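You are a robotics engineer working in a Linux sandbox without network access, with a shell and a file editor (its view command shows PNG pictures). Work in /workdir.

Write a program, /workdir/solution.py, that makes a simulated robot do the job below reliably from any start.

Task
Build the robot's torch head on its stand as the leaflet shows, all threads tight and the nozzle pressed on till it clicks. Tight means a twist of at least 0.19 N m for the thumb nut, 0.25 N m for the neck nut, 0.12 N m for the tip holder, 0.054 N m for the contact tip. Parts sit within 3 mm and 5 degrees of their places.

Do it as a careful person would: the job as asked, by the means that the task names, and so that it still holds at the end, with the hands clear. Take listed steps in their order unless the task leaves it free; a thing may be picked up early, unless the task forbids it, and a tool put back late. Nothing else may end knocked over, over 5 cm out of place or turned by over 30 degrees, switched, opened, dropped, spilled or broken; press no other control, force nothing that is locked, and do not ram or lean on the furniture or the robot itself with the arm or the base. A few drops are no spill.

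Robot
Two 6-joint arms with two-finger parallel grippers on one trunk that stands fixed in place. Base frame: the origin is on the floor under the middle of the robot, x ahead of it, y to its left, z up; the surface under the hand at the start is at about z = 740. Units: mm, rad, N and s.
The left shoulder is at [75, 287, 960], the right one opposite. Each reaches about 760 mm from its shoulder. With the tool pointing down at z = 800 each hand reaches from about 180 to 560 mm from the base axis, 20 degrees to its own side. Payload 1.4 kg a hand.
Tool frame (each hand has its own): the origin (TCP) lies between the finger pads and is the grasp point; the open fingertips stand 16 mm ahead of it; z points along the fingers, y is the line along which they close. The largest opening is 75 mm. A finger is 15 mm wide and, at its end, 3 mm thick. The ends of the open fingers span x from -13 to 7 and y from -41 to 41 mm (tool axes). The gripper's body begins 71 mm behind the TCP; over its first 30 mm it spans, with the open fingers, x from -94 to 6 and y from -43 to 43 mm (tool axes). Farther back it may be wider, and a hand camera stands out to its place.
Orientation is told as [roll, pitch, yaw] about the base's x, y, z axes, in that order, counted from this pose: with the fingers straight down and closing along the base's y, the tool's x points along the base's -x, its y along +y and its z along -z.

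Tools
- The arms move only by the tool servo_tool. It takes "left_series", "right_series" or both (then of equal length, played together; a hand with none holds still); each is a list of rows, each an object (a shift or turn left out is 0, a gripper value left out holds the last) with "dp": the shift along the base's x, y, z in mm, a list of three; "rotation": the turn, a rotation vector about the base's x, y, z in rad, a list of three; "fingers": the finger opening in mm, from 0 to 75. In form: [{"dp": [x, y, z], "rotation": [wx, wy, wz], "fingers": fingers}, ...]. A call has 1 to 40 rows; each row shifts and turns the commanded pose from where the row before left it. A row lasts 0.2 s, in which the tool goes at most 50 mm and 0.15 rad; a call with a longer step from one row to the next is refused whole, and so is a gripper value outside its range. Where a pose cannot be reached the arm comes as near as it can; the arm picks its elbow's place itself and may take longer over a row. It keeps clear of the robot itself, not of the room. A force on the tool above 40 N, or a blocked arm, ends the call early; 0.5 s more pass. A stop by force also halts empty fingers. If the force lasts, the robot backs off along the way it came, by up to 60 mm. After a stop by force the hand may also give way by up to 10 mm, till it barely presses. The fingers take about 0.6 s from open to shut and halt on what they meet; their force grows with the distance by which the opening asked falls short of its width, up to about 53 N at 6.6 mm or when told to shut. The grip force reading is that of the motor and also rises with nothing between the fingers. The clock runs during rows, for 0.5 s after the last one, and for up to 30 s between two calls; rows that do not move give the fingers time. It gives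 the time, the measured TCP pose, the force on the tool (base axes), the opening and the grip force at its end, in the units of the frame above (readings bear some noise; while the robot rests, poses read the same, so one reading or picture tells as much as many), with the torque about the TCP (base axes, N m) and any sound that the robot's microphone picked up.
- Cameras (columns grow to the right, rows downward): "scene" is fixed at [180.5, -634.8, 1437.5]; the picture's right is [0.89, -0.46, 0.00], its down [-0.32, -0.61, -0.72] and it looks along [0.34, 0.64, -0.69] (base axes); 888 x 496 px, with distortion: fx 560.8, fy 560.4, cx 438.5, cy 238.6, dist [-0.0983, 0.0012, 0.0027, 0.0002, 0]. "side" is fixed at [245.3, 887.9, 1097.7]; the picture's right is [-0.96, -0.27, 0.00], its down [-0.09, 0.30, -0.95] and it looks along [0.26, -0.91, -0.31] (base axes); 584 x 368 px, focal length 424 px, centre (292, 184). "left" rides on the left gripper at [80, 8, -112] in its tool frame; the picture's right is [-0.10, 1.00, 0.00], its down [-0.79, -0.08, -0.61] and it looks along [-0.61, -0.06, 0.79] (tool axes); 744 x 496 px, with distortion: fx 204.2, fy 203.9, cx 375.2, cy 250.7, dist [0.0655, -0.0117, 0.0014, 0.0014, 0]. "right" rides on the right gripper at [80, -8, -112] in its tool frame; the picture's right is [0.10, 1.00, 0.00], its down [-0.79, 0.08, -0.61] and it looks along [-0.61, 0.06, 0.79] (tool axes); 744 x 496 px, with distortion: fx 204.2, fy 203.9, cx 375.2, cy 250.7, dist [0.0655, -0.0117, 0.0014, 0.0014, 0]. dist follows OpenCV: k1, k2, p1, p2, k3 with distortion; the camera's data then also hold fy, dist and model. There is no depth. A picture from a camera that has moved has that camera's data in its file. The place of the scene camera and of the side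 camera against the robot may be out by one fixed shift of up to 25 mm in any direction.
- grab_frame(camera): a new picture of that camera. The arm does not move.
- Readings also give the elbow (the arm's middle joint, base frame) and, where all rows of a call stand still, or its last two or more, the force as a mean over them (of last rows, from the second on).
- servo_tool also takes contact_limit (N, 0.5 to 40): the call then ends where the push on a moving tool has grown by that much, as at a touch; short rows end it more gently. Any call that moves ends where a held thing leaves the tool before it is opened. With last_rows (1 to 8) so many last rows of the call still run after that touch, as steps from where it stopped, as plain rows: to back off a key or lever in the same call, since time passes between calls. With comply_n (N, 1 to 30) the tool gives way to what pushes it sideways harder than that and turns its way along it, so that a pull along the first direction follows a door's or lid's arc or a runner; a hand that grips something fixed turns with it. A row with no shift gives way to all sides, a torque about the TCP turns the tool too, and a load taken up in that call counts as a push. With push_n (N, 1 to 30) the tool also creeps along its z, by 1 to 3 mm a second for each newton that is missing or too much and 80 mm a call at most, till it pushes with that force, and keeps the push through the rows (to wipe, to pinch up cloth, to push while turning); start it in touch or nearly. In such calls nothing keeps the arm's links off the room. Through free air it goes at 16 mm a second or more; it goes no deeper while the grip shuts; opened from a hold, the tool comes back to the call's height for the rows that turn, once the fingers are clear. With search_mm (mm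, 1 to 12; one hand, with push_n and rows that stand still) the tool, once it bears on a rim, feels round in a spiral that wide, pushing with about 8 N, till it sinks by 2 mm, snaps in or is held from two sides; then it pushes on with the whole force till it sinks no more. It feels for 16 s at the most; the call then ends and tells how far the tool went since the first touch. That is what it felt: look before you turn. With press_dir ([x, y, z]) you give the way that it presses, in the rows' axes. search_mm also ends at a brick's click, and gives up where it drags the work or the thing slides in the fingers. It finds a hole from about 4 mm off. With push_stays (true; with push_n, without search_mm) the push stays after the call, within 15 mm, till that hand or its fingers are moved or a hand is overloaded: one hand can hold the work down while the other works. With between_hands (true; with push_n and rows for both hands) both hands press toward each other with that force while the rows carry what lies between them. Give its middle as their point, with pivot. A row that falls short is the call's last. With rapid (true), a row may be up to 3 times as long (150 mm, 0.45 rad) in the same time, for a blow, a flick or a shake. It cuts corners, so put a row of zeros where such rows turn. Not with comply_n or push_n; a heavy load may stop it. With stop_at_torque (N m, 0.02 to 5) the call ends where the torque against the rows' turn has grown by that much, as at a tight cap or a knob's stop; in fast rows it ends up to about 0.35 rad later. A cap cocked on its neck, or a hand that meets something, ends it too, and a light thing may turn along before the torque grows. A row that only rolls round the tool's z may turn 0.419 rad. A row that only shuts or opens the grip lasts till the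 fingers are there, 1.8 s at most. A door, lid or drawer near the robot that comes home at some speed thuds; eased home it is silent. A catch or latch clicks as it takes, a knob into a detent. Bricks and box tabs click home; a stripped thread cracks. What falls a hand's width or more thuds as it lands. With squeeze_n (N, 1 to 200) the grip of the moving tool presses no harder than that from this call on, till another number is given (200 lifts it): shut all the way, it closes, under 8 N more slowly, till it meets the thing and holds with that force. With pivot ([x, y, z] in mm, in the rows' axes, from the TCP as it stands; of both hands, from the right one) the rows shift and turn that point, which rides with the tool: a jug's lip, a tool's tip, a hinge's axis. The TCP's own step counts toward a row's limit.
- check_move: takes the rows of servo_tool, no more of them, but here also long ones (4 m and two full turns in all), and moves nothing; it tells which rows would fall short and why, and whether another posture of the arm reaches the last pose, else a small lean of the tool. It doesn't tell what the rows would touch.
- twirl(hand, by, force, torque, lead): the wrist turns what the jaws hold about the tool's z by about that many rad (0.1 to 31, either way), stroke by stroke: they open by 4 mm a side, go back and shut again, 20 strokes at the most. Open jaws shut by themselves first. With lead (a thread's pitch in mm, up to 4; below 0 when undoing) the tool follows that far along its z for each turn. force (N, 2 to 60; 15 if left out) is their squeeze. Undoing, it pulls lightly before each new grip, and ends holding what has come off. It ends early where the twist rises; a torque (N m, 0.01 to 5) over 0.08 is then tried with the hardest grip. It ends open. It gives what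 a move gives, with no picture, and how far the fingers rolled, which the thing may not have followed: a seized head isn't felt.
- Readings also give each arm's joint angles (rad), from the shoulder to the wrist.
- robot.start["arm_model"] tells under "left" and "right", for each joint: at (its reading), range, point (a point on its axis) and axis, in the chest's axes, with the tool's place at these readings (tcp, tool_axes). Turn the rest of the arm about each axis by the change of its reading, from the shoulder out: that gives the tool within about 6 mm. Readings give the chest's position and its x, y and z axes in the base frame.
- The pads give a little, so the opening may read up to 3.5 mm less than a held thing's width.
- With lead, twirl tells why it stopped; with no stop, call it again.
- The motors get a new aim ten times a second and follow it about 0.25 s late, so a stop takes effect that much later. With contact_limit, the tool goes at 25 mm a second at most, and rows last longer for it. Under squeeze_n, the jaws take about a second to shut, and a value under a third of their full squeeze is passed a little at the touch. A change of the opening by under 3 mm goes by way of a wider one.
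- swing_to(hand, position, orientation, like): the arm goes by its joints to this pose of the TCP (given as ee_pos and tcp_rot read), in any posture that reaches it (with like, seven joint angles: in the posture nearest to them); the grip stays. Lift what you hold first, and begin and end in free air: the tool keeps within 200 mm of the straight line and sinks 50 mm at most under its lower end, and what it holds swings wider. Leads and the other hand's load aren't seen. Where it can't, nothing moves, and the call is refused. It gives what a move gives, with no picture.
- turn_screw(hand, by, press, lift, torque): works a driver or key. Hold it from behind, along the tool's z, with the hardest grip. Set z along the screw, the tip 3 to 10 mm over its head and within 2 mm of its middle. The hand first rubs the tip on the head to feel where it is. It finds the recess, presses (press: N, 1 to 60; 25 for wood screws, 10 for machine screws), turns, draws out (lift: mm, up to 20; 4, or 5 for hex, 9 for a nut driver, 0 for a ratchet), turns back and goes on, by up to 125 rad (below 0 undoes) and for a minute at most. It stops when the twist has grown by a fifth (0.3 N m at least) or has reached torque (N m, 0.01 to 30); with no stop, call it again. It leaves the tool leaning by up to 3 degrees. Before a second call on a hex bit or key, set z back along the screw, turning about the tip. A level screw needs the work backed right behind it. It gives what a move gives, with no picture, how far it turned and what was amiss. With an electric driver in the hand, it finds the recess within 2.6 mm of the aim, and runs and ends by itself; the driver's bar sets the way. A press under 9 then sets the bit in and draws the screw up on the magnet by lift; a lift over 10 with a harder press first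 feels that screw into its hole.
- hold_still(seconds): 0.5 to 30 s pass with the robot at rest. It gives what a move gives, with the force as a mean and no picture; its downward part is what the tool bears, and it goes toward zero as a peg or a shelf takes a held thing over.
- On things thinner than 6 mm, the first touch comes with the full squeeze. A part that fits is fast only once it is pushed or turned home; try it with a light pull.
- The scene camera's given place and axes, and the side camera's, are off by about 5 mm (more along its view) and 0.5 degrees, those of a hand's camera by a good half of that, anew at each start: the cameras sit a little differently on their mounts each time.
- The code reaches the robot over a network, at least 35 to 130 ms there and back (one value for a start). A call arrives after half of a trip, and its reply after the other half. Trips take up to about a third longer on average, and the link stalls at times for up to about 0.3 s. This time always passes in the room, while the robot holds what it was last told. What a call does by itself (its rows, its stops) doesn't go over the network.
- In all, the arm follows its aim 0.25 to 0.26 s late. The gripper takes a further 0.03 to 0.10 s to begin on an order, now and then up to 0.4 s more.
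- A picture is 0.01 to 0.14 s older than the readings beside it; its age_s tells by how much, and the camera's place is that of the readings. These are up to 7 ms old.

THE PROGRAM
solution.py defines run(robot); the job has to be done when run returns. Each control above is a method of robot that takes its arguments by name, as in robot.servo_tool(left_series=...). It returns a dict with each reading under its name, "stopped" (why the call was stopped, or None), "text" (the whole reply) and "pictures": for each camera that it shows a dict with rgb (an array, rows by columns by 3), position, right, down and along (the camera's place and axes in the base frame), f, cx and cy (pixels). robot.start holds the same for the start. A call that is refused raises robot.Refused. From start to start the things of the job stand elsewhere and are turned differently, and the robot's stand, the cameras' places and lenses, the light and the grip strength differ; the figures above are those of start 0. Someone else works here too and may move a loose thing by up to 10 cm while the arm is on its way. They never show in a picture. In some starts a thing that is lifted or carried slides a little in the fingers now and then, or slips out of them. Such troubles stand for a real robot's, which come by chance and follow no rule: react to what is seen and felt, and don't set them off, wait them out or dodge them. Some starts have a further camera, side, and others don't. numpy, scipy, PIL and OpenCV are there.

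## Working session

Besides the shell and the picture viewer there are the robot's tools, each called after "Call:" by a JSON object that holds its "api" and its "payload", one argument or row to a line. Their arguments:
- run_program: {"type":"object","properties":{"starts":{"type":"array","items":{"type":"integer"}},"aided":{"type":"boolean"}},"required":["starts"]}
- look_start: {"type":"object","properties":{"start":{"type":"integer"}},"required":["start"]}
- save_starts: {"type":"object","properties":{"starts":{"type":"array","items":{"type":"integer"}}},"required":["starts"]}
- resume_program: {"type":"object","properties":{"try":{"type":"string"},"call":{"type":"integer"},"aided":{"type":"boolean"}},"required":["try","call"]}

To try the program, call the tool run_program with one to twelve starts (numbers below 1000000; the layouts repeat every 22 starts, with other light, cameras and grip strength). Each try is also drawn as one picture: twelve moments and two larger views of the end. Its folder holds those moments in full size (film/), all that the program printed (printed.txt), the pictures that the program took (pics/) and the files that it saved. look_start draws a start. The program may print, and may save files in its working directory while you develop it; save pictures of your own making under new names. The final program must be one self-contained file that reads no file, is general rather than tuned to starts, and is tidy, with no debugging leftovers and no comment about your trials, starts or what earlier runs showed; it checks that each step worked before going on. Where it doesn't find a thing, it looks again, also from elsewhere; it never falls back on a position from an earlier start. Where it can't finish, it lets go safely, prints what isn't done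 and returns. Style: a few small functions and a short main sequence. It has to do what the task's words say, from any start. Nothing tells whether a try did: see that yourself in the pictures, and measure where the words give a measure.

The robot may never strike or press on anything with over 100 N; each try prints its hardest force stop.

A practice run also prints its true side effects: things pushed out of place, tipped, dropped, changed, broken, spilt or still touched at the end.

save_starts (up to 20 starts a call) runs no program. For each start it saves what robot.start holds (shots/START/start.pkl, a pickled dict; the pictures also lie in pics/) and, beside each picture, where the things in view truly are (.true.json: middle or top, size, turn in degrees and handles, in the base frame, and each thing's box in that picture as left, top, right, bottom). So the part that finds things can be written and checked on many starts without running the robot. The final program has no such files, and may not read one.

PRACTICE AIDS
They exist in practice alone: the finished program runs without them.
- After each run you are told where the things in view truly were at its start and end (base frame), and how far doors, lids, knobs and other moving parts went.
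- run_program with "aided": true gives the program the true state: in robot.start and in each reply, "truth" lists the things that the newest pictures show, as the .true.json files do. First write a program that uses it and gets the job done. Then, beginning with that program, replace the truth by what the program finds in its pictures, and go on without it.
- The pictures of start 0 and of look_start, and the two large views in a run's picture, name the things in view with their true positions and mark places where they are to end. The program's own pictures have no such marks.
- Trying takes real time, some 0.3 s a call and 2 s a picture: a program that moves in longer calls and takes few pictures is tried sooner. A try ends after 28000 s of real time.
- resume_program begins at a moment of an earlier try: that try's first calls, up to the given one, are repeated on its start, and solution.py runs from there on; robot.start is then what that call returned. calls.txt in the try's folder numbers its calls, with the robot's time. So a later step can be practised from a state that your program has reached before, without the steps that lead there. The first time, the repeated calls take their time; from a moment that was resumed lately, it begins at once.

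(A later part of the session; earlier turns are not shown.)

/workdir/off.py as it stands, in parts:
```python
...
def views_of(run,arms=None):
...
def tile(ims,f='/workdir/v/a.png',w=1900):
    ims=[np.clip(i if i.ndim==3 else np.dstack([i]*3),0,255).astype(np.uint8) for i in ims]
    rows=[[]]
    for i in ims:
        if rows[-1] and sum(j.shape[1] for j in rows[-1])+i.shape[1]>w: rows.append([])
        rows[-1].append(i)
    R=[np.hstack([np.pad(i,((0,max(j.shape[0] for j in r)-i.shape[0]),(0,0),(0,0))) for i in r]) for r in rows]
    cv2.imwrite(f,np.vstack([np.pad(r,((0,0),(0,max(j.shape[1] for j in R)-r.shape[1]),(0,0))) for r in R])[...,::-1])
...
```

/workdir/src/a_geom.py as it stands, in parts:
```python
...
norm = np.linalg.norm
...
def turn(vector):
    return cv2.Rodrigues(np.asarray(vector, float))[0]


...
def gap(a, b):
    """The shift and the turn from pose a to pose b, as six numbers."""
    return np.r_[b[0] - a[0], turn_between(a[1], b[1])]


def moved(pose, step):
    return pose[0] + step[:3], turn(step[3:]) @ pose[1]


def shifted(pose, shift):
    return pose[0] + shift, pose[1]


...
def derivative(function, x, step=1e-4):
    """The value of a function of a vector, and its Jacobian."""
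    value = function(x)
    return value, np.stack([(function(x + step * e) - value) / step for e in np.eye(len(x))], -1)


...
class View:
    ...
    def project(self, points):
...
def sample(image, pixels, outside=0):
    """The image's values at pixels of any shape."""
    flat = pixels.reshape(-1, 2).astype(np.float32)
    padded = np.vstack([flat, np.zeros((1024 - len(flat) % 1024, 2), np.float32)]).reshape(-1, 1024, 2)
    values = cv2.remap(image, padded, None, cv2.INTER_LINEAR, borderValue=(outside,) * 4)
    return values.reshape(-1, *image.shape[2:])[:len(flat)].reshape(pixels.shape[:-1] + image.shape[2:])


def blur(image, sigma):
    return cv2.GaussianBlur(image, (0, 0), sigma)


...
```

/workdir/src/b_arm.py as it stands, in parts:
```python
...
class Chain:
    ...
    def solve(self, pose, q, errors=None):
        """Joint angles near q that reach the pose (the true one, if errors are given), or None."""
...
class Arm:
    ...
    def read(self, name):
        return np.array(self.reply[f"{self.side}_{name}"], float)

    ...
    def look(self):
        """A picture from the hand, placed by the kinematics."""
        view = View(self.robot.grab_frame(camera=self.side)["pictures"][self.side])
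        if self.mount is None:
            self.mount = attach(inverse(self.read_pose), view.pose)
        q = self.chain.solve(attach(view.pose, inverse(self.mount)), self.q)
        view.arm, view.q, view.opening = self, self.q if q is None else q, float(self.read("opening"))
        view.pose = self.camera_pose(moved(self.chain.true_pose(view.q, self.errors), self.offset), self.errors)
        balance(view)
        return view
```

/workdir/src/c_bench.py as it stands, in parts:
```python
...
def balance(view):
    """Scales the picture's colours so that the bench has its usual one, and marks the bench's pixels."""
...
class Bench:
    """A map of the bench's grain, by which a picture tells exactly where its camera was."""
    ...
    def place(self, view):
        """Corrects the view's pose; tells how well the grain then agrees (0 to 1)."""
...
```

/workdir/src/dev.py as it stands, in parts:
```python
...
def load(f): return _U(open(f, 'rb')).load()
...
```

View /workdir/v/a.png

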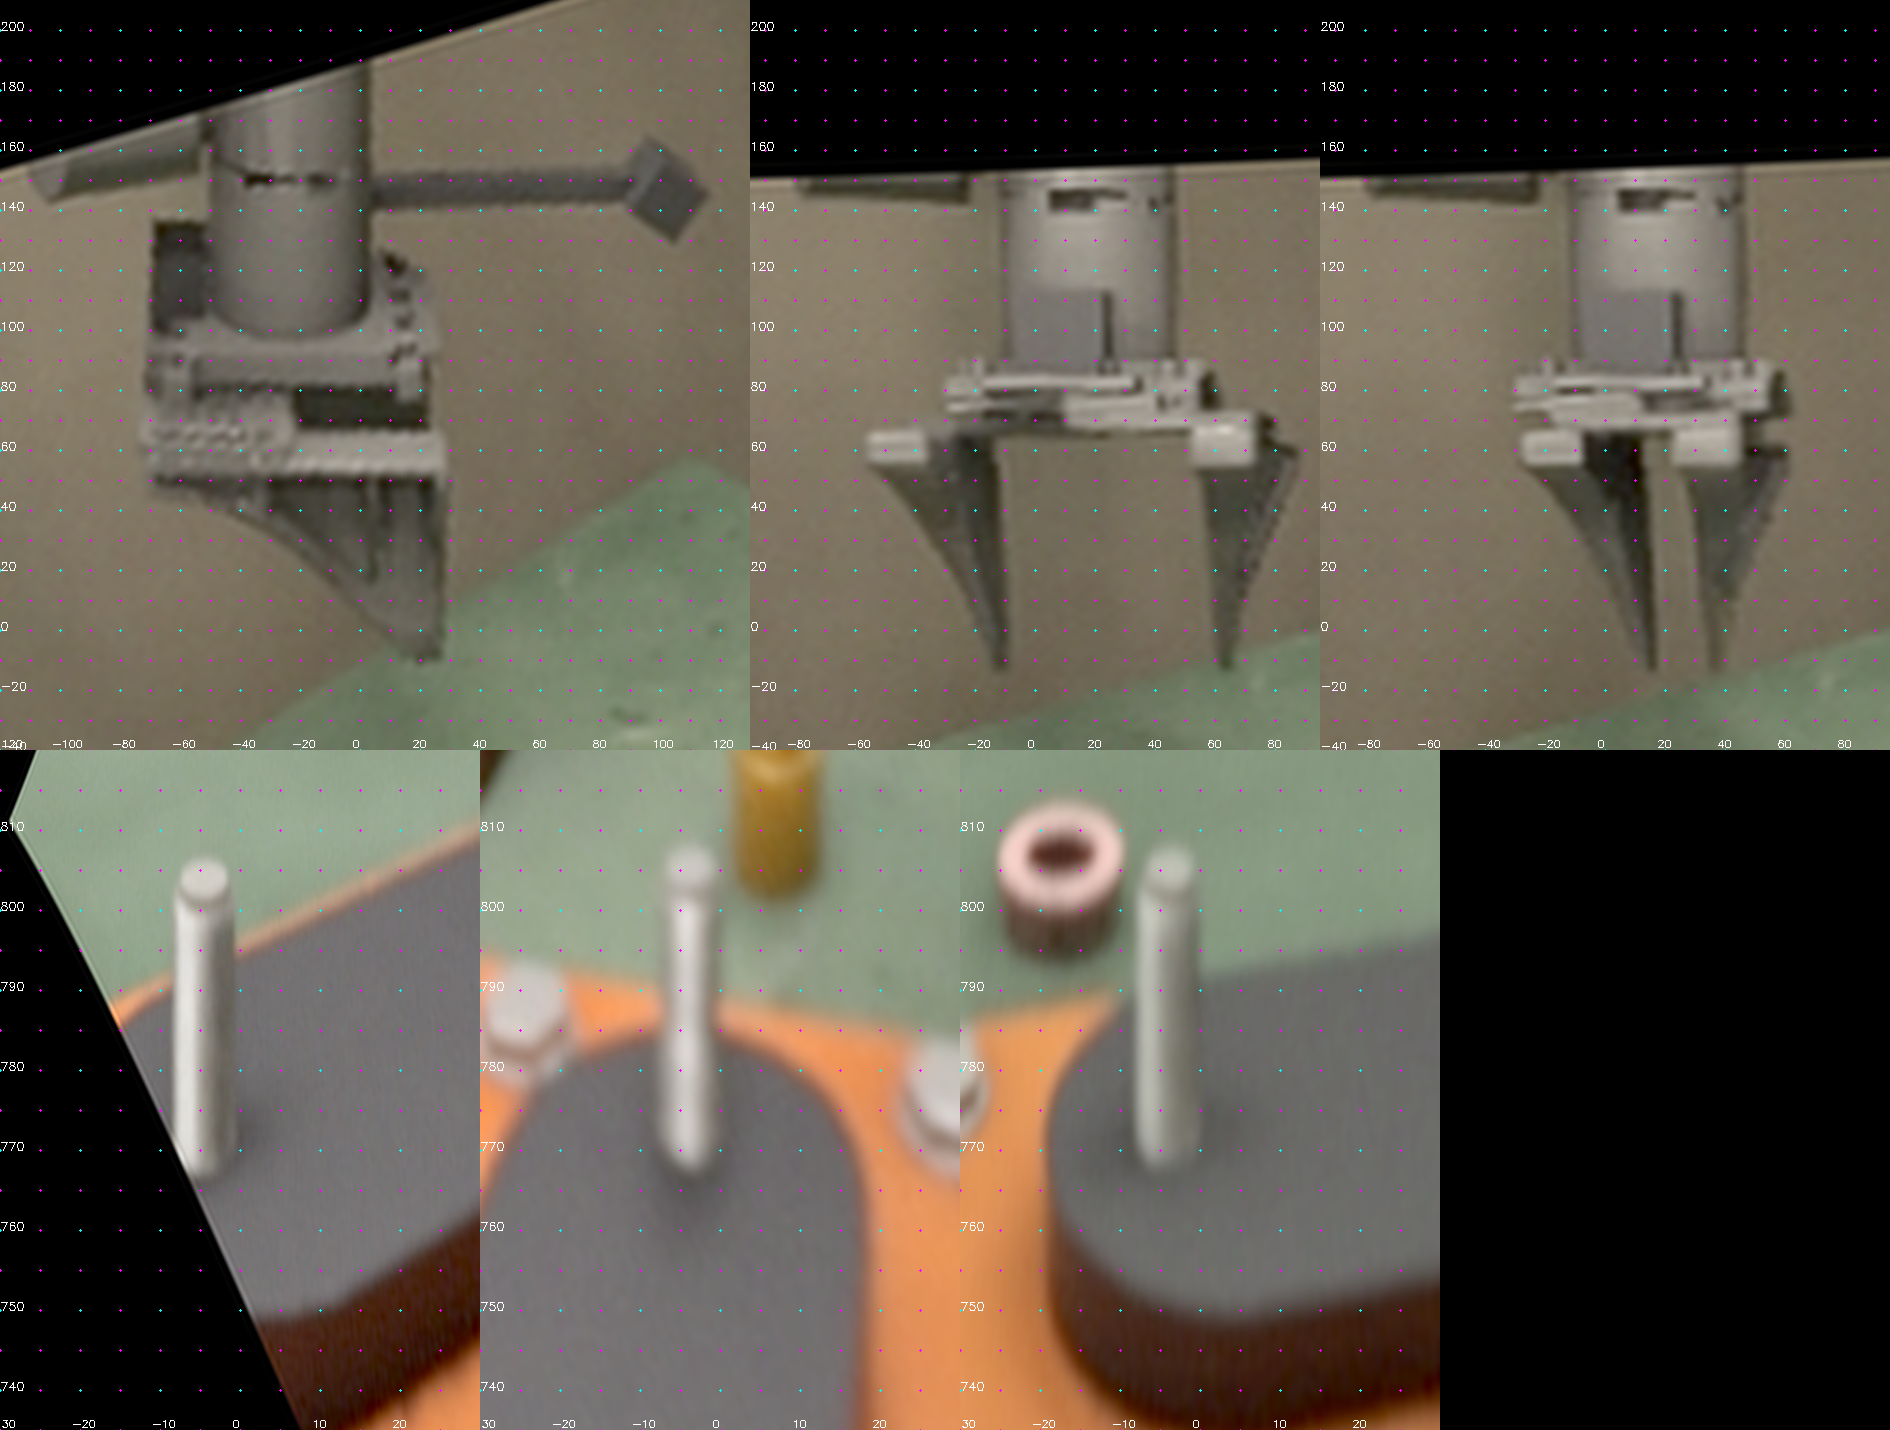

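```bash
cd /workdir
cat > src/d_shape.py <<'E'


# ---------------------------------------------------------------- shapes, and fitting them to pictures

class Solid:
    """An upright solid: a profile of (radius, height) swept round a rectangle of half sizes core."""

    def __init__(self, profile, core=(0, 0), at=(0, 0), bore=0.0):
        self.radii, self.heights = np.array(profile, float).T
        self.core, self.at, self.bore = np.array(core, float), np.array(at, float), bore
        rims = [*profile, (bore, self.heights[-1])] if bore else profile
        self.rims = np.vstack([self.rim(*rim) for rim in rims])

    def rim(self, radius, height):
        """Points and tangents round the solid."""
        angles = (np.arange(80) + 0.5) * np.pi / 40
        ring = np.c_[np.cos(angles), np.sin(angles)]
        loop = radius * ring + self.core * np.sign(ring) + self.at
        loop = np.vstack([loop, loop[:1]])
        length = np.r_[0, np.cumsum(norm(np.diff(loop, axis=0), axis=1))]
        along = np.arange(0.3, length[-1] - 0.3, max(1.2, length[-1] / 150))
        here, ahead = (np.c_[np.interp(s, length, loop[:, 0]), np.interp(s, length, loop[:, 1]), 0 * s + height]
                       for s in (along, along + 0.1))
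        return np.hstack([here, (ahead - here) * 10])

    def edges(self, eye):
        """The rims and the sides' outlines from an eye."""
        z = np.arange(self.heights[0] + 0.9, self.heights[-1] - 0.5, 1.2)
        radius = np.interp(z, self.heights, self.radii)
        slope = np.clip((np.interp(z + 0.01, self.heights, self.radii) - radius) / 0.01, -1, 1)
        found = [self.rims]
        for corner in np.unique(self.core * [[1, 1], [1, -1], [-1, 1], [-1, -1]] + 0.0, axis=0) + self.at:
            away = eye[:2] - corner
            cosine = (radius + slope * (eye[2] - z)) / norm(away)
            for side in (1, -1):
                angle = np.arctan2(away[1], away[0]) + side * np.arccos(np.clip(cosine, -1, 1))
                ring = np.c_[np.cos(angle), np.sin(angle)]
                edge = np.c_[corner + radius[:, None] * ring, z, slope[:, None] * ring, 0 * z + 1]
                found.append(edge[np.abs(cosine) < 1])
        return np.vstack(found)

    def distance(self, points):
        """Roughly how far points lie outside the solid (below zero within it)."""
        radius = norm(np.maximum(np.abs(points[..., :2] - self.at) - self.core, 0), axis=-1)
        z = points[..., 2]
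        side = radius - np.interp(z, self.heights, self.radii)
        end = np.maximum(self.heights[0] - z, z - self.heights[-1])
        return np.where((side > 0) & (end > 0), np.hypot(side, end), np.maximum(side, end))


def distance_to(shape, pose, points):
    local = (points - pose[0]) @ pose[1]
    return np.min([solid.distance(local) for solid in shape], axis=0)


def standing(x, y, z, yaw=0.0):
    return np.array([x, y, z], float), turn([0, 0, yaw])


def heading(pose):
    return np.arctan2(pose[1][1, 0] - pose[1][0, 1], pose[1][0, 0] + pose[1][1, 1])


def visible_edges(shape, pose, view, others=()):
    """Points on the shape's edges that the view shows, and the normals of these edges in the picture."""
    edges = np.vstack([solid.edges((view.pose[0] - pose[0]) @ pose[1]) for solid in shape])
    points, tangents = edges[:, :3] @ pose[1].T + pose[0], edges[:, 3:] @ pose[1].T
    rays = view.pose[0] - points
    steps = np.minimum(np.r_[0, np.geomspace(0.8, 160, 36)] / norm(rays, axis=1, keepdims=True), 0.8)
    rays = points[:, None] + steps[..., None] * rays[:, None]
    seen = np.all([distance_to(*thing, rays).min(1) > -0.3 for thing in [(shape, pose), *others]], axis=0)
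    pixels = view.project(points)
    along = view.project(points + 0.1 * tangents) - pixels
    seen &= (norm(along, axis=1) > 1e-3) & (sample(view.free, pixels) > 0.99)
    return points[seen], along[seen, ::-1] * [1, -1] / norm(along[seen], axis=1, keepdims=True)


def contrast(view, pixels, normals):
    """How sharply the colour changes at these pixels along these normals."""
    if not hasattr(view, "slopes"):
        tone = blur(np.sqrt(view.rgb + 2), 0.7)
        tone = 2.5 * tone - 1.5 * tone.mean(-1, keepdims=True)
        gy, gx = np.gradient(tone, axis=(0, 1))
        view.slopes = np.dstack([(gx * gx).sum(-1), 2 * (gx * gy).sum(-1), (gy * gy).sum(-1)])
    xx, xy, yy = np.moveaxis(sample(view.slopes, pixels), -1, 0)
    nx, ny = normals[..., 0], normals[..., 1]
    return np.sqrt(np.maximum(xx * nx * nx + xy * nx * ny + yy * ny * ny, 0))


def edge_scores(shape, pose, views, steps, others=()):
    """For each small step of the pose, the share of the shape's edges that the views bear out."""
    total, count = np.zeros(len(steps)), 0
    for view in views:
        points, normals = visible_edges(shape, pose, view, others)
        points, normals = points[::len(points) // 250 + 1], normals[::len(points) // 250 + 1]
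        tried = points + steps[:, None, :3] + np.cross(steps[:, None, 3:], points - pose[0])
        strength = contrast(view, view.project(tried), normals)
        total, count = total + (strength / (strength + 0.8)).sum(1), count + len(points)
    return total / max(count, 1)


def fit(shape, pose, views, spread, others=()):
    """The pose at which the shape's edges match the views best.

    The columns of spread are the steps (shift and turn) by which the given pose is likely to be off.
    """
    ways = spread.shape[1]
    tries = np.random.default_rng(0).normal(size=(min(5 ** (ways + 1), 1500), ways))
    scores = edge_scores(shape, pose, views, tries @ spread.T, others)
    x = tries[np.argmax(scores - 0.004 * (tries ** 2).sum(1))]
    offsets = np.arange(-3.5, 3.6, 0.25)
    for width in (1.2, 0.8, 0.6):
        rows, strengths, now = [], [], moved(pose, spread @ x)
        for view in views:
            points, normals = visible_edges(shape, now, view, others)
            pixels, slope = derivative(lambda d: view.project(
                points + spread[:3] @ d + np.cross(spread[3:] @ d, points - now[0])), np.zeros(ways))
            rows.append(np.einsum("ni,nij->nj", normals, slope))
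            strengths.append(contrast(view, pixels[:, None] + offsets[:, None] * normals[:, None], normals[:, None]))
        rows, strengths, step = np.vstack(rows), np.vstack(strengths) ** 2, np.zeros(ways)
        for _ in range(12):
            weights = strengths * np.exp(-0.5 * ((offsets - (rows @ step)[:, None]) / width) ** 2)
            total = weights.sum(1) + 1e-9
            trust = total / (total + 2.5 * width) / 1.5
            step = np.linalg.solve((rows.T * trust) @ rows + np.eye(ways), rows.T @ (trust * (weights @ offsets) / total) - x)
        x = x + step
    pose = moved(pose, spread @ x)
    return pose, edge_scores(shape, pose, views, np.zeros((1, 6)), others)[0]


def leeway(*sizes):
    """A spread for fit: so far along x, y, z and about them."""
    return np.diag(np.r_[sizes, [0] * (6 - len(sizes))])[:, np.flatnonzero(sizes)]
E
cat > src/e_parts.py <<'E'


# ---------------------------------------------------------------- the parts

def tube(radius, low, high, **more):
    return Solid([(radius, low), (radius, high)], **more)


STUD = 47.0
HOLES = [Solid([(4.5, h - 0.01), (4.5, h)], at=(x, 0)) for x in (-STUD, STUD) for h in (10,)]
SHAPES = {
    "stand": [tube(4, 0, 10, core=(86, 42)), tube(23.5, 10, 30, core=(42, 0)),
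              tube(4, 30, 64, at=(STUD, 0)), tube(4, 30, 64, at=(-STUD, 0))],
    "rack": [tube(0.5, 0, 42, core=(85, 20))],
    "insulating plate": [tube(23.5, 0, 10, core=(42, 0)), *HOLES, tube(8, 9.99, 10)],
    "torch body": [tube(23.5, 0, 7, core=(42, 0)), tube(20.25, 7, 38), tube(14, 38, 52), tube(0.4, 51.99, 52, core=(6.8, 6.8)),
                   tube(4.5, 6.99, 7, at=(STUD, 0)), tube(4.5, 6.99, 7, at=(-STUD, 0))],
    "thumb nut": [tube(8, 0, 8), tube(12, 8, 18, bore=4.25)],
    "rubber boot": [tube(25.5, 0, 30, bore=21)],
    "torch neck": [tube(0.4, 0, 18, core=(6.3, 6.3)), tube(12, 18, 21.5), tube(8.75, 21.5, 63), tube(6.5, 63, 77), tube(4.75, 77, 88, bore=3)],
    "neck nut": [tube(19, 0, 19, bore=9.5)],
    "wire liner": [tube(2, 0, 38), tube(4.15, 38, 48)],
    "insulator sleeve": [tube(14.5, 0, 2.5), tube(11.75, 2.5, 14, bore=7.35)],
    "tip holder": [tube(8.25, 0, 26), tube(5, 26, 36, bore=3)],
    "gas diffuser": [tube(10, 0, 11.5, bore=5.6)],
    "contact tip": [tube(2.7, 0, 7), Solid([(4.75, 7), (4.75, 24), (2.5, 31)])],
    "gas nozzle": [Solid([(14.25, 0), (14.25, 45), (9.75, 74)], bore=8)],
}
E
python3 - <<'E'
import re
s=open('/workdir/src/b_arm.py').read()
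s=s.replace("        balance(view)\n","        balance(view)\n        view.free = np.ones(view.rgb.shape[:2], np.float32)\n")
open('/workdir/src/b_arm.py','w').write(s)
E
cat >> off.py <<'E'
import json
def truth(s):
    T={}
    for c in('scene','left','right','side'):
        f=f'/workdir/shots/{s%22}/pics/000_{c}.true.json'
        if os.path.exists(f):
            for t in json.load(open(f))['things']: T[(t['name'],tuple(t['centre']))]=t
    return list(T.values())
def overlay(v,things,size=420,pad=6,gam=0.6,others=(),draw=True):
    P=[visible_edges(sh,p,v,[t for t in things if t[0] is not sh or t[1] is not p]+list(others))[0] for sh,p in things]
    px=v.project(np.vstack(P))
    if len(px)==0: return np.zeros((size,size,3))
    c=(px.max(0)+px.min(0))/2; r=(px.max(0)-px.min(0)).max()/2+pad; S=size/(2*r)
    M=np.array([[S,0,-S*(c[0]-r)],[0,S,-S*(c[1]-r)]])
    im=cv2.warpAffine((255*(v.rgb/255).clip(0,1)**gam).astype(np.uint8),M,(size,size),flags=cv2.INTER_CUBIC)
    if draw:
        for p in px@M[:,:2].T+M[:,2]: cv2.circle(im,(int(p[0]*16),int(p[1]*16)),14,(0,255,255),-1,cv2.LINE_AA,4)
    return im[::-1,::-1]
def good_views(V,p,n=3):
    o=[]
    for v in V:
        u=v.project(p[None]+[0,0,15.])[0]
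        if 30<u[0]<714 and 20<u[1]<(205 if 190<u[0]<555 else 470): o.append((norm(v.pose[0]-p),v))
    return [v for d,v in sorted(o,key=lambda t:t[0])[:n]]
E
cat > t8.py <<'E'
exec(open('off.py').read())
s=int(sys.argv[1]); arms,V,B=load(f'/tmp/cal{s}.pkl')
for v in V: v.free=np.ones(v.rgb.shape[:2],np.float32)
ims=[]
for t in truth(s):
    if t['name'] not in SHAPES: continue
    p=standing(*t['centre'][:2],t['foot_top_z'][0],np.radians(t['yaw'])); W=good_views(V,p[0],4); sh=SHAPES[t['name']]
    t0=time.time(); q,sc=fit(sh,p,W,leeway(3,3,0,0,0,0.02*(t['size'][0]>100)))
    print(t['name'],p[0],gap(p,q)[:2],np.degrees(gap(p,q)[5]).round(2),round(sc,2),len(W),round(time.time()-t0,2))
    ims+=[overlay(v,[(sh,q)],310) for v in W[:2]]
tile(ims)
E
python3 t8.py 2
```

```text
insulating plate [276. 270. 740.] [5.44 0.03] 0.24 0.66 4 0.45
torch body [542. 234. 740.] [ 6.13 -1.57] 0.13 0.68 4 0.73
rubber boot [641. 386. 740.] [ 5.86 -1.12] 0.0 0.66 4 0.14
torch neck [ 570. -105.  764.] [ 4.1  -0.78] 0.0 0.53 4 0.43
wire liner [ 570. -165.  744.] [ 3.35 -0.86] 0.0 0.39 4 0.11
insulator sleeve [ 421. -171.  740.] [ 3.74 -0.04] 0.0 0.67 4 0.19
gas diffuser [563. 102. 740.] [ 4.81 -0.41] 0.0 0.73 4 0.14
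thumb nut [582. 495. 740.] [ 5.71 -1.3 ] 0.0 0.61 4 0.09
thumb nut [391. 100. 740.] [5.71 0.65] 0.0 0.59 4 0.09
neck nut [ 493. -252.  740.] [4.09 0.05] 0.0 0.76 4 0.08
tip holder [492. -79. 740.] [ 4.11 -0.01] 0.0 0.67 4 0.08
contact tip [ 570. -220.  775.] [ 3.58 -0.48] 0.0 0.6 4 0.11
gas nozzle [368. -26. 740.] [ 5.05 -0.14] 0.0 0.69 3 0.07
```

View /workdir/v/a.png

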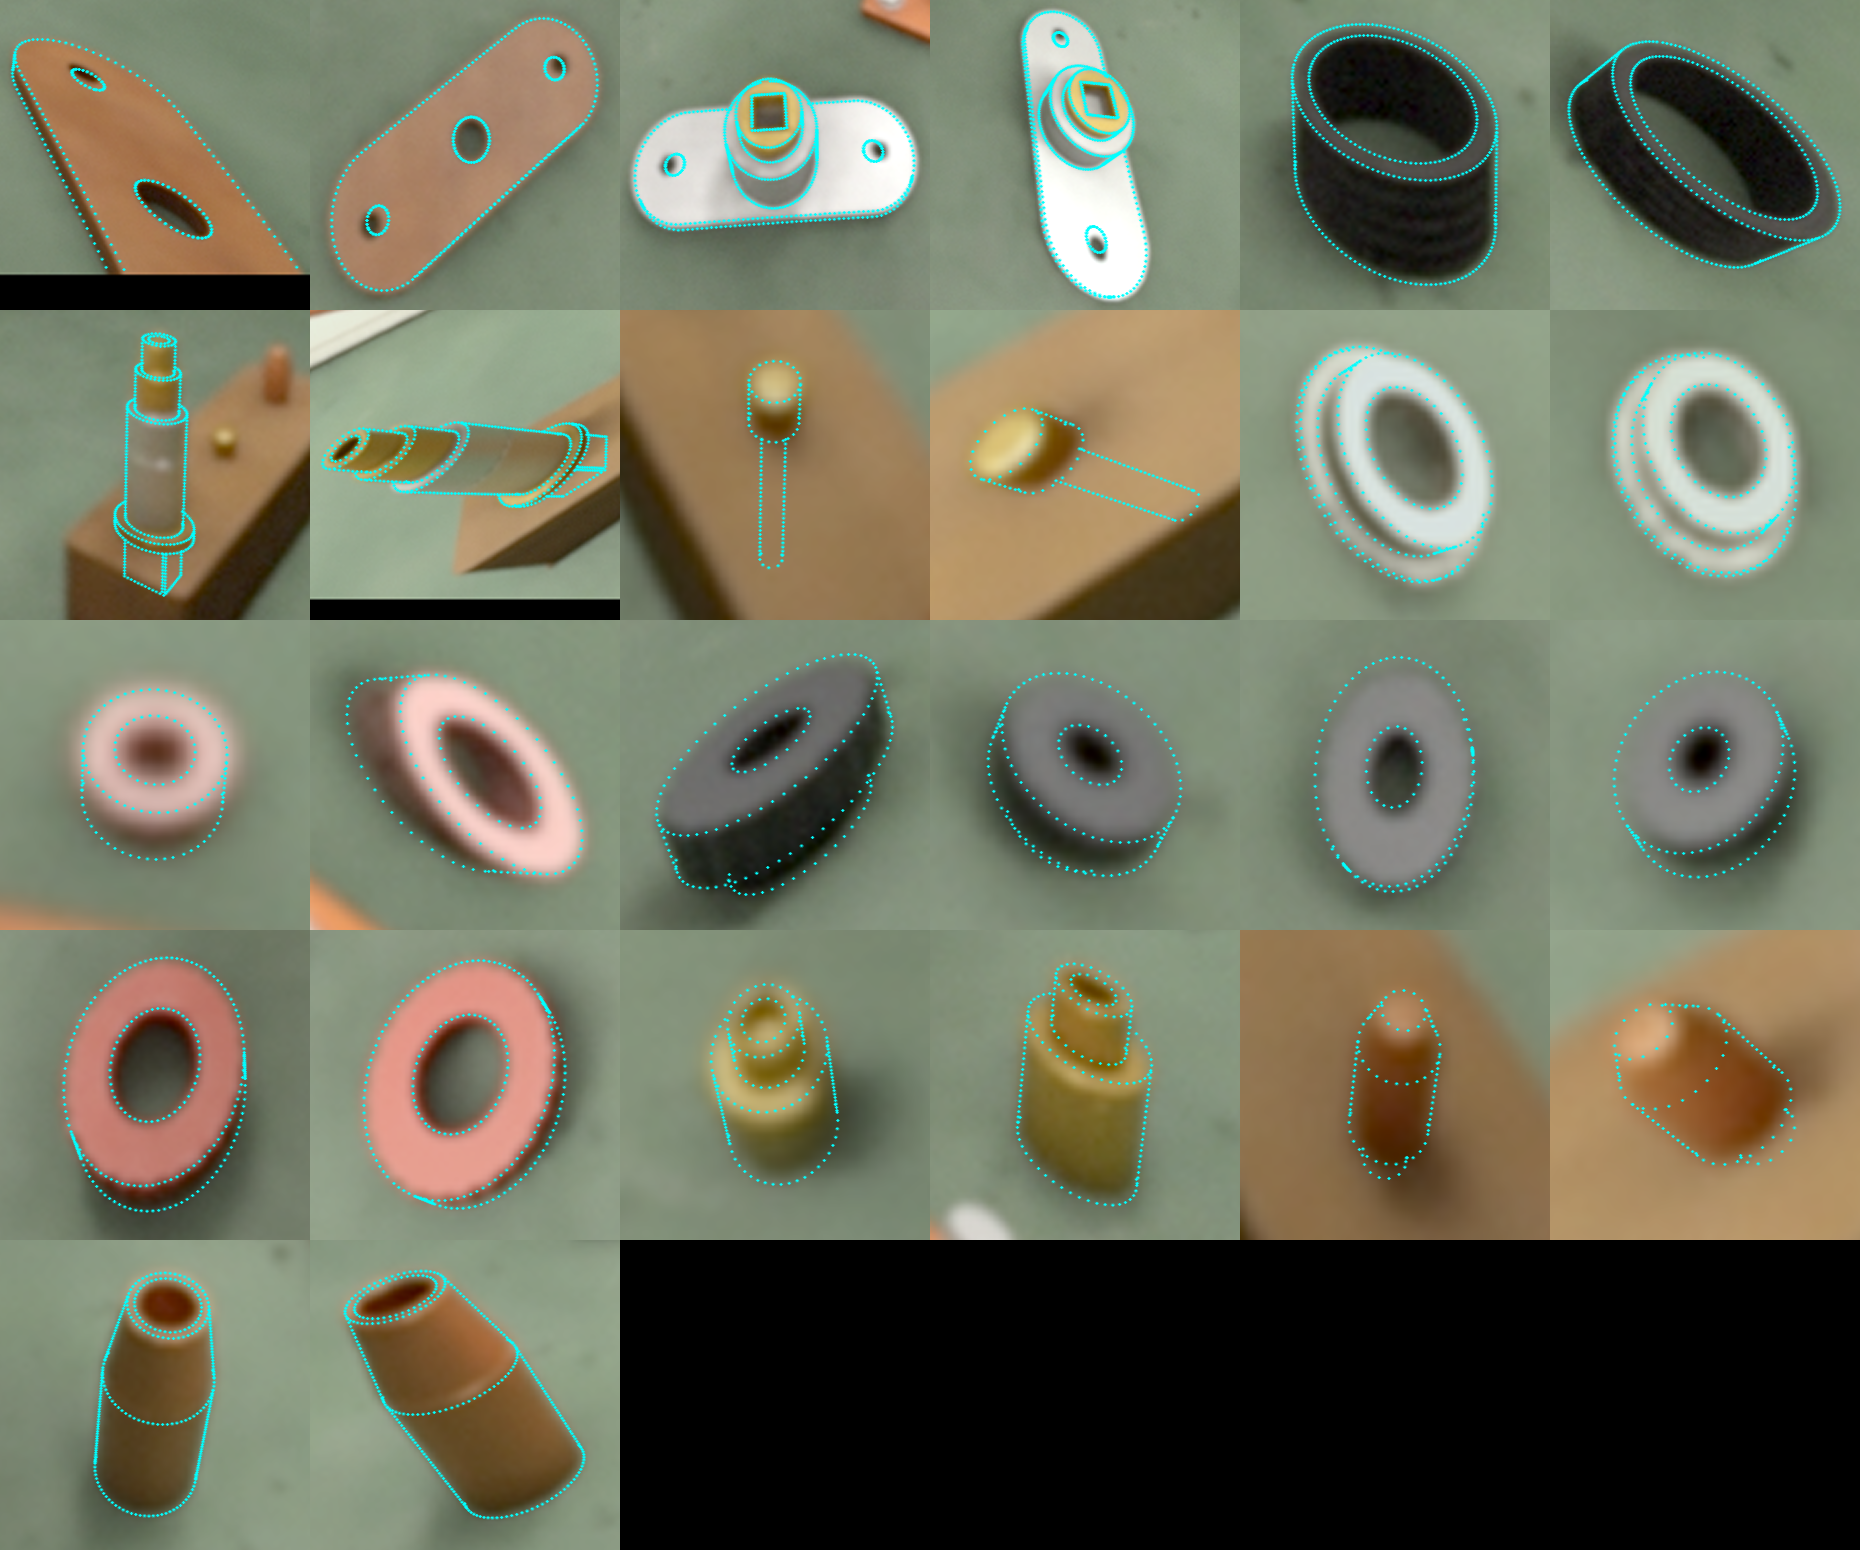

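```bash
cd /workdir && cat > dims.py <<'E'
exec(open('off.py').read())
def refine(make,x0,insts,names,spread,rounds=2):
    x=np.array(x0,float)
    for r in range(rounds):
        insts[:]=[(fit(make(*x),p,W,spread*(1 if r==0 else 0.3),O)[0],W,O) for p,W,O in insts]
        def sc(x):
            sh=make(*x); t=0
            for p,W,O in insts:
                a=n=0
                for v in W:
                    P,N=visible_edges(sh,p,v,O); c=contrast(v,v.project(P),N); a+=(c/(c+2.5)).sum(); n+=len(c)
                t+=a/max(n,1)
            return t/len(insts)
        for i in range(len(x)):
            d=np.arange(-1.5,1.6,0.5)*(2 if r==0 else 0.6); s=[sc(x+np.eye(len(x))[i]*k) for k in d]; j=int(np.clip(np.argmax(s),1,5))
            a=np.polyfit(d[j-1:j+2],s[j-1:j+2],2); x[i]+=np.clip(-a[1]/2/a[0],d[0],d[-1]) if a[0]<0 else d[np.argmax(s)]
        print({n:round(float(v),1) for n,v in zip(names.split(),x)},round(sc(x),3),flush=True)
    return x
def data(starts):
    D={}
    for s in starts:
        arms,V,B=load(f'/tmp/cal{s}.pkl')
        for v in V: v.free=np.ones(v.rgb.shape[:2],np.float32)
        if s==2:
            for run in('009_start2','010_start2'):
                _,W=views_of(run,arms); V+=[v for v in W if B.place(v)>0.5]
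        D[s]=V
    return D
E
cat > t9.py <<'E'
exec(open('dims.py').read())
D=data([2,4])
st=[];rk=[]
for s,V in D.items():
    y=[t for t in truth(s) if t['name']=='torch neck'][0]['centre'][1]+155
    p=standing(494,y,740,np.pi/2); st.append((p,good_views(V,p[0],4),()))
    p=standing(574,y-212,740,np.pi/2); rk.append((p,good_views(V,p[0],4),()))
mk=lambda a,b,h,r,c,H,S,Z,sr:[tube(3,0,h,core=(a-3,b-3)),tube(r,h,H,core=(c,0)),tube(sr,H,Z,at=(S,0)),tube(sr,H,Z,at=(-S,0))]
x=refine(mk,[90,46,10,23.5,42,30,48,64,4],st,'a b h r c H S Z sr',leeway(3,3,0,0,0,0.01),3)
ims=[overlay(v,[(mk(*x),p)],470) for p,W,_ in st for v in W]
print([p[0] for p,_,_ in st])
mk=lambda a,b,h:[tube(0.5,0,h,core=(a-.5,b-.5))]
x=refine(mk,[85,20,42],rk,'a b h',leeway(3,5,0,0,0,0.01),3)
print([p[0] for p,_,_ in rk])
ims+=[overlay(v,[(mk(*x),p)],470) for p,W,_ in rk for v in W[:2]]
tile(ims)
E
python3 t9.py
```

```text
{'a': 89.7, 'b': 44.8, 'h': 9.4, 'r': 23.6, 'c': 41.8, 'H': 27.6, 'S': 50.3, 'Z': 61.4, 'sr': 1.8} 0.458
{'a': 89.8, 'b': 44.9, 'h': 9.5, 'r': 23.7, 'c': 41.8, 'H': 27.3, 'S': 49.7, 'Z': 61.0, 'sr': 1.8} 0.464
{'a': 89.9, 'b': 44.9, 'h': 9.5, 'r': 23.7, 'c': 41.7, 'H': 27.4, 'S': 49.8, 'Z': 60.9, 'sr': 1.7} 0.464
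[array([495.18,  49.1 , 740.  ]), array([488.46, -36.4 , 740.  ])]
{'a': 84.1, 'b': 19.9, 'h': 41.3} 0.443
{'a': 84.0, 'b': 19.9, 'h': 41.4} 0.445
{'a': 84.0, 'b': 19.9, 'h': 40.9} 0.446
[array([ 573.95, -166.24,  740.  ]), array([ 574.38, -249.36,  740.  ])]
```

View /workdir/v/a.png

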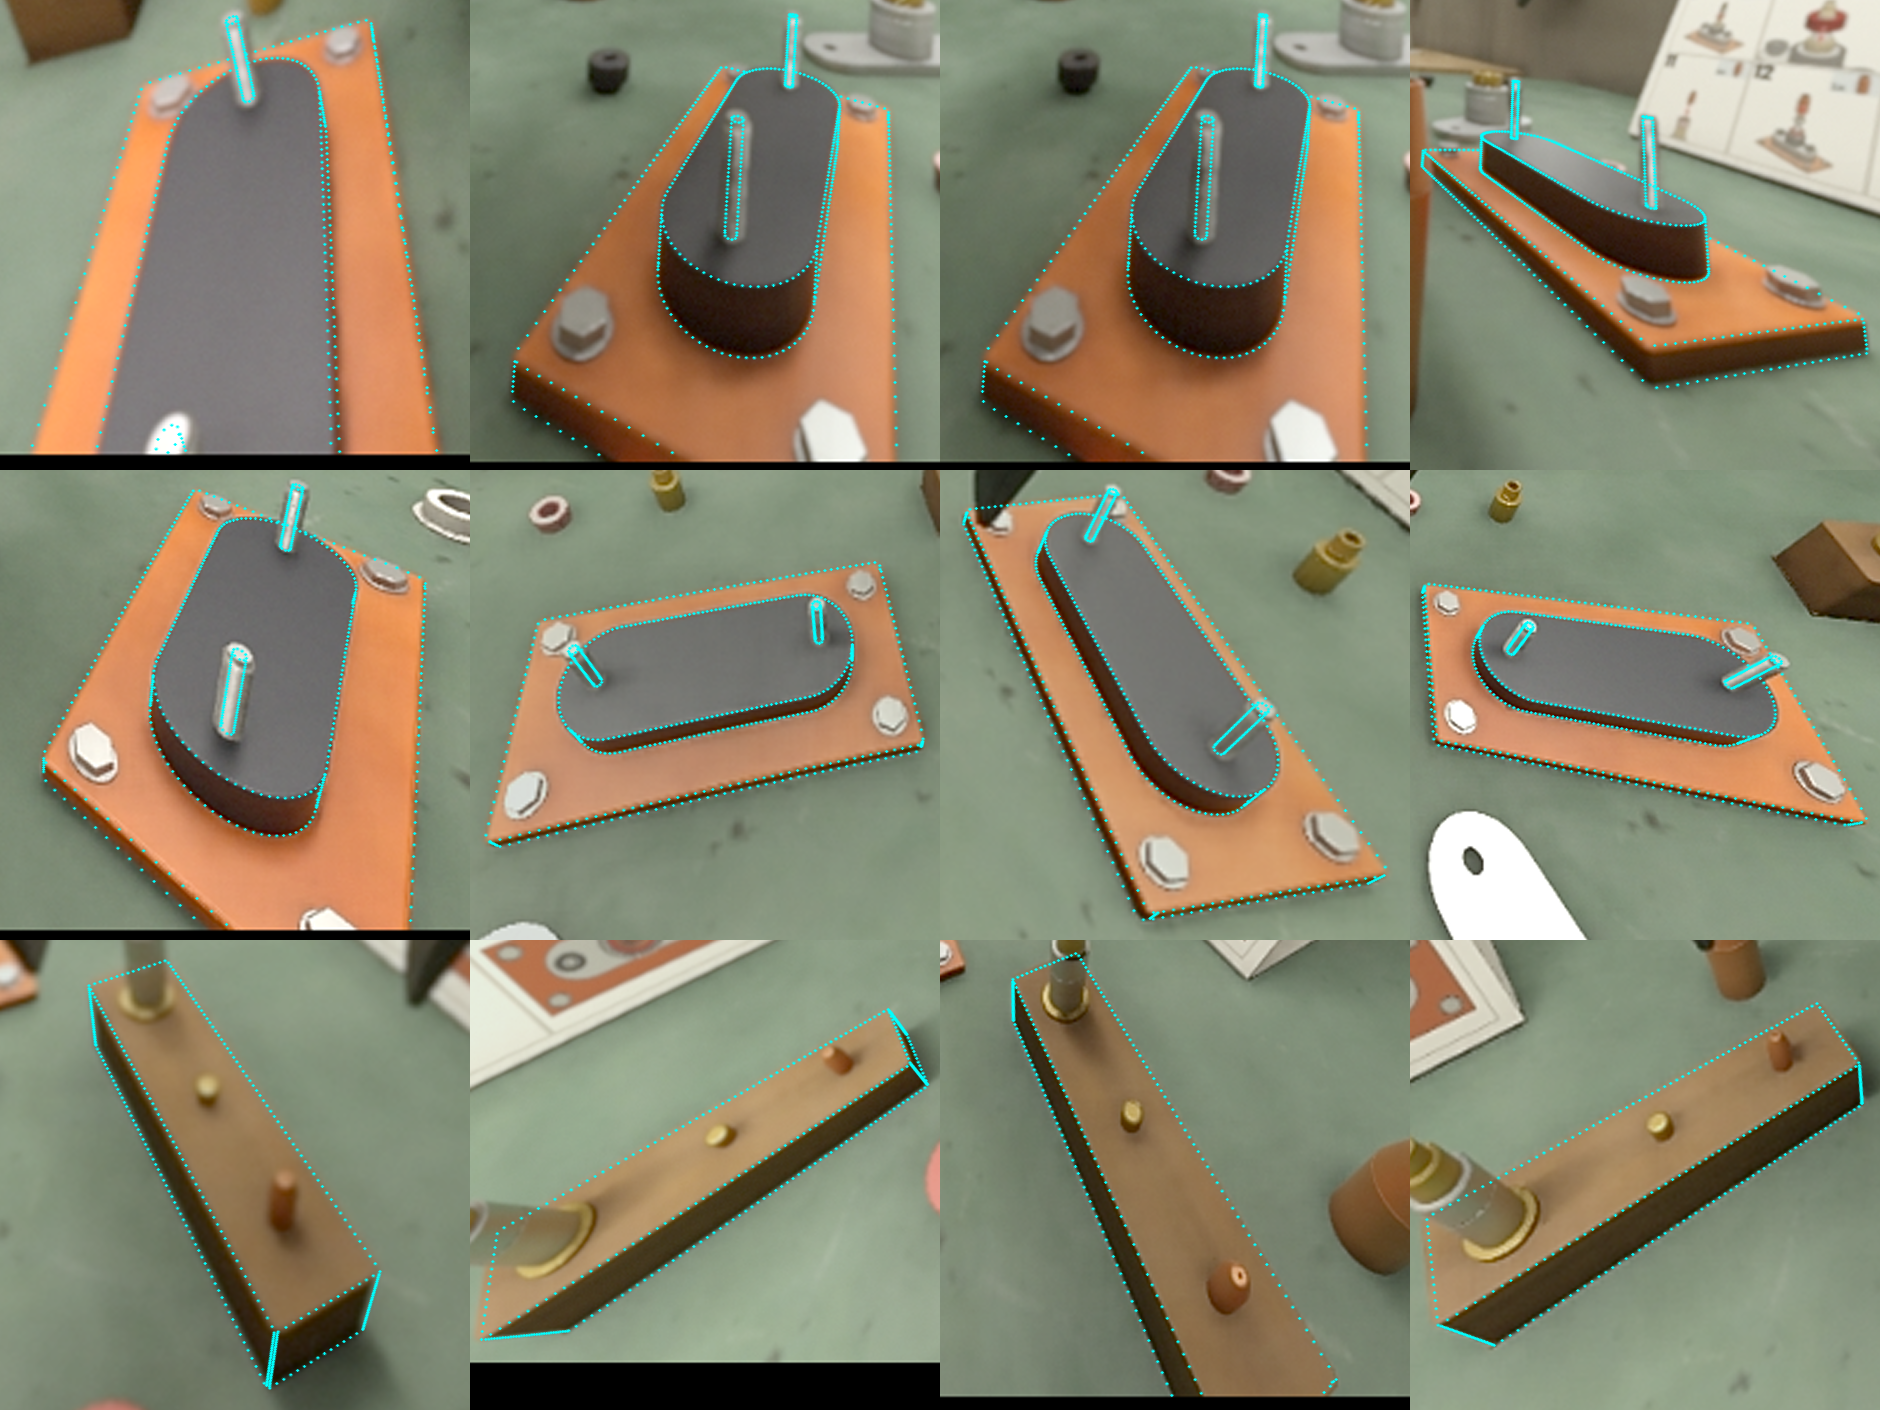

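```bash
cd /workdir && cat > t9.py <<'E'
exec(open('dims.py').read())
D=data([2,4,6])
def insts(name,n=3):
    o=[]
    for s,V in D.items():
        for t in truth(s):
            if t['name']==name:
                p=standing(*t['centre'][:2],t['foot_top_z'][0],np.radians(t['yaw'])); p=shifted(p,[3,0,0]); W=good_views(V,p[0],n)
                O=[([tube(0.5,0,42,core=(30,30))],standing(*p[0][:2],740))] if t['foot_top_z'][0]>741 else ()
                q=fit(SHAPES[name],p,W,leeway(4,4,0,0,0,0.02*(t['size'][0]>100)),O)[0]; o.append((q,W,O))
    return o
for s in D: print(s,[(t['centre'],t['yaw']) for t in truth(s) if t['name'] in('torch neck','contact tip')])
L2=leeway(1,1); L3=leeway(1,1,0,0,0,0.01)
refine(lambda r,c,h,S,hr,cr:[tube(r,0,h,core=(c,0)),tube(cr,h-.01,h)]+[tube(hr,h-.01,h,at=(x,0)) for x in(S,-S)],[23.5,42,10,50,4.5,8],insts('insulating plate'),'r c h S hr cr',L3)
refine(lambda r,c,h,S,hr,r1,h1,r2,h2,q:[tube(r,0,h,core=(c,0)),tube(r1,h,h1),tube(r2,h1,h2),tube(.4,h2-.01,h2,core=(q-.4,q-.4))]+[tube(hr,h-.01,h,at=(x,0)) for x in(S,-S)],[23.5,42,7,50,4.5,20.25,38,14,52,7.2],insts('torch body'),'r c h S hr r1 h1 r2 h2 q',L3)
refine(lambda r0,h0,r,h,b:[tube(r0,0,h0),tube(r,h0,h,bore=b)],[8,8,12,18,4],insts('thumb nut'),'r0 h0 r h b',L2)
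for n,x in(('rubber boot',[25.5,30,21]),('neck nut',[19,19,9.5]),('gas diffuser',[10,11.5,5.6])):
    print(n); refine(lambda r,h,b:[tube(r,0,h,bore=b)],x,insts(n),'r h b',L2)
refine(lambda r0,h0,r,h,b:[tube(r0,0,h0),tube(r,h0,h,bore=b)],[14.5,2.5,11.75,14,7.35],insts('insulator sleeve'),'r0 h0 r h b',L2)
refine(lambda r0,h0,r,h,b:[tube(r0,0,h0),tube(r,h0,h,bore=b)],[8.25,26,5,36,3],insts('tip holder'),'r0 h0 r h b',L2)
refine(lambda r0,h0,r,h,b:[Solid([(r0,0),(r0,h0),(r,h)],bore=b)],[14.25,45,9.75,74,8],insts('gas nozzle'),'r0 h0 r h b',L2)
E
python3 t9.py
```

```text
2 [([570.0, -105.0, 808.0], -90.0), ([570.0, -220.0, 791.0], -90.0)]
4 [([570.0, -205.0, 808.0], -90.0), ([570.0, -320.0, 791.0], -90.0)]
6 [([570.0, -105.0, 808.0], -90.0), ([570.0, -220.0, 791.0], -90.0)]
{'r': 24.1, 'c': 41.9, 'h': 10.0, 'S': 50.1, 'hr': 4.1, 'cr': 7.6} 0.491
{'r': 24.1, 'c': 41.8, 'h': 9.9, 'S': 50.1, 'hr': 4.2, 'cr': 7.7} 0.491
{'r': 24.0, 'c': 42.2, 'h': 7.5, 'S': 50.1, 'hr': 4.1, 'r1': 19.9, 'h1': 39.5, 'r2': 13.9, 'h2': 51.4, 'q': 7.0} 0.481
{'r': 23.8, 'c': 42.3, 'h': 7.5, 'S': 50.1, 'hr': 4.1, 'r1': 20.0, 'h1': 39.5, 'r2': 13.9, 'h2': 51.5, 'q': 7.1} 0.482
{'r0': 7.6, 'h0': 8.5, 'r': 11.7, 'h': 17.2, 'b': 4.2} 0.265
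{'r0': 7.3, 'h0': 7.6, 'r': 11.6, 'h': 17.1, 'b': 4.3} 0.268
rubber boot
{'r': 25.3, 'h': 29.6, 'b': 20.7} 0.42
{'r': 25.3, 'h': 29.5, 'b': 20.7} 0.42
neck nut
{'r': 18.5, 'h': 18.3, 'b': 9.0} 0.441
{'r': 18.5, 'h': 18.2, 'b': 9.0} 0.442
gas diffuser
{'r': 9.9, 'h': 11.1, 'b': 5.6} 0.521
{'r': 9.9, 'h': 11.1, 'b': 5.7} 0.523
{'r0': 14.4, 'h0': 2.9, 'r': 11.6, 'h': 13.5, 'b': 7.1} 0.482
{'r0': 14.4, 'h0': 2.7, 'r': 11.5, 'h': 13.5, 'b': 7.2} 0.482
{'r0': 7.9, 'h0': 23.7, 'r': 4.9, 'h': 35.4, 'b': 3.0} 0.454
{'r0': 8.2, 'h0': 23.6, 'r': 5.0, 'h': 35.4, 'b': 3.0} 0.46
{'r0': 14.1, 'h0': 48.0, 'r': 7.9, 'h': 73.5, 'b': 7.6} 0.438
{'r0': 14.1, 'h0': 48.5, 'r': 7.9, 'h': 73.8, 'b': 7.7} 0.44
```

```bash
cd /workdir && head -5 runs/010_start2/calls.txt | cut -c1-200; tail -3 runs/010_start2/calls.txt| cut -c1-200; ls runs/010_start2; python3 - <<'E'
import pickle
log=pickle.load(open('/workdir/runs/010_start2/log.pkl','rb'))
print(log[1][2]['text'])
print(pickle.load(open('/workdir/runs/007_start2/log.pkl','rb'))[0][2]['arm_model']['left'])
E
```

```text
1 2.2 s servo_tool
2 4.4 s servo_tool
3 5.9 s servo_tool
4 6.0 s grab_frame
5 8.6 s servo_tool
70 125.6 s grab_frame
71 128.3 s servo_tool
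72 128.3 s grab_frame
calls.txt
film
film.png
log.pkl
pics
printed.txt
solution.py
clock: 83.5
left_ee_pos: [257.8, 480.6, 982.2]
left_tcp_rot: [0.002, -0.002, 0.503]
left_wrist_force: [0.6, -0.4, 0.0]
left_mean force: [0.3, 0.16, -0.28]
left_ft_torque: [-0.02, -0.05, -0.03]
left_opening: 75.0
left_grasp_force: 0.0
left_joint angles: [-0.705, 0.145, 0.0, 1.662, 1.333, 1.573, -0.202]
left_elbow: [103.3, 338.5, 1221.5]
right_ee_pos: [393.6, -327.4, 927.8]
right_tcp_rot: [-0.019, -0.283, -0.455]
right_wrist_force: [-1.2, 0.0, 0.6]
right_mean force: [-2.46, 0.34, -0.32]
right_ft_torque: [0.03, 0.04, 0.08]
right_opening: 75.0
right_grasp_force: 0.0
right_joint angles: [-0.07, 0.175, 0.0, 1.829, 0.881, 1.693, 0.374]
right_elbow: [124.7, -305.8, 1219.4]
right joints allow a turn about the tool's z of: [1.745, -2.618]
chest position: [-0.0, -0.1, 960.0]
chest axes: [[1.0, 0.0, 0.0], [0.0, 1.0, 0.0], [0.0, 0.0, 1.0]]
{'at': [-0.59411, 0.07819, 0.0, 1.74585, 1.32226, 1.57603, -0.58591], 'range': [[-2.58309, 3.01942], [-1.53589, 2.05949], [0.0, 0.0], [0.03491, 3.05433], [-1.53589, 1.53589], [0.03491, 3.10669], [-2.05949, 2.05949]], 'point': [[60.0, 300.0, -40.9], [76.6, 311.2, 0.0], [76.6, 311.2, 0.0], [93.7, 322.7, 263.2], [302.7, 463.9, 259.9], [335.1, 485.8, 185.7], [302.1, 463.8, 150.6]], 'axis': [[0.0, 0.0, -1.0], [-0.5597, 0.8287, 0.0], [0.0, 0.0, 0.0], [-0.5597, 0.8287, 0.0], [-0.5597, 0.8287, 0.0], [0.8287, 0.5597, -0.0047], [0.0069, -0.0017, 1.0]], 'slides': [False, False, False, False, False, False, False], 'tcp': [257.2, 463.6, 19.9], 'tool_axes': [[-0.9999, -0.0081, 0.0069], [-0.0081, 1.0, 0.0018], [-0.0069, 0.0017, -1.0]]}
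```

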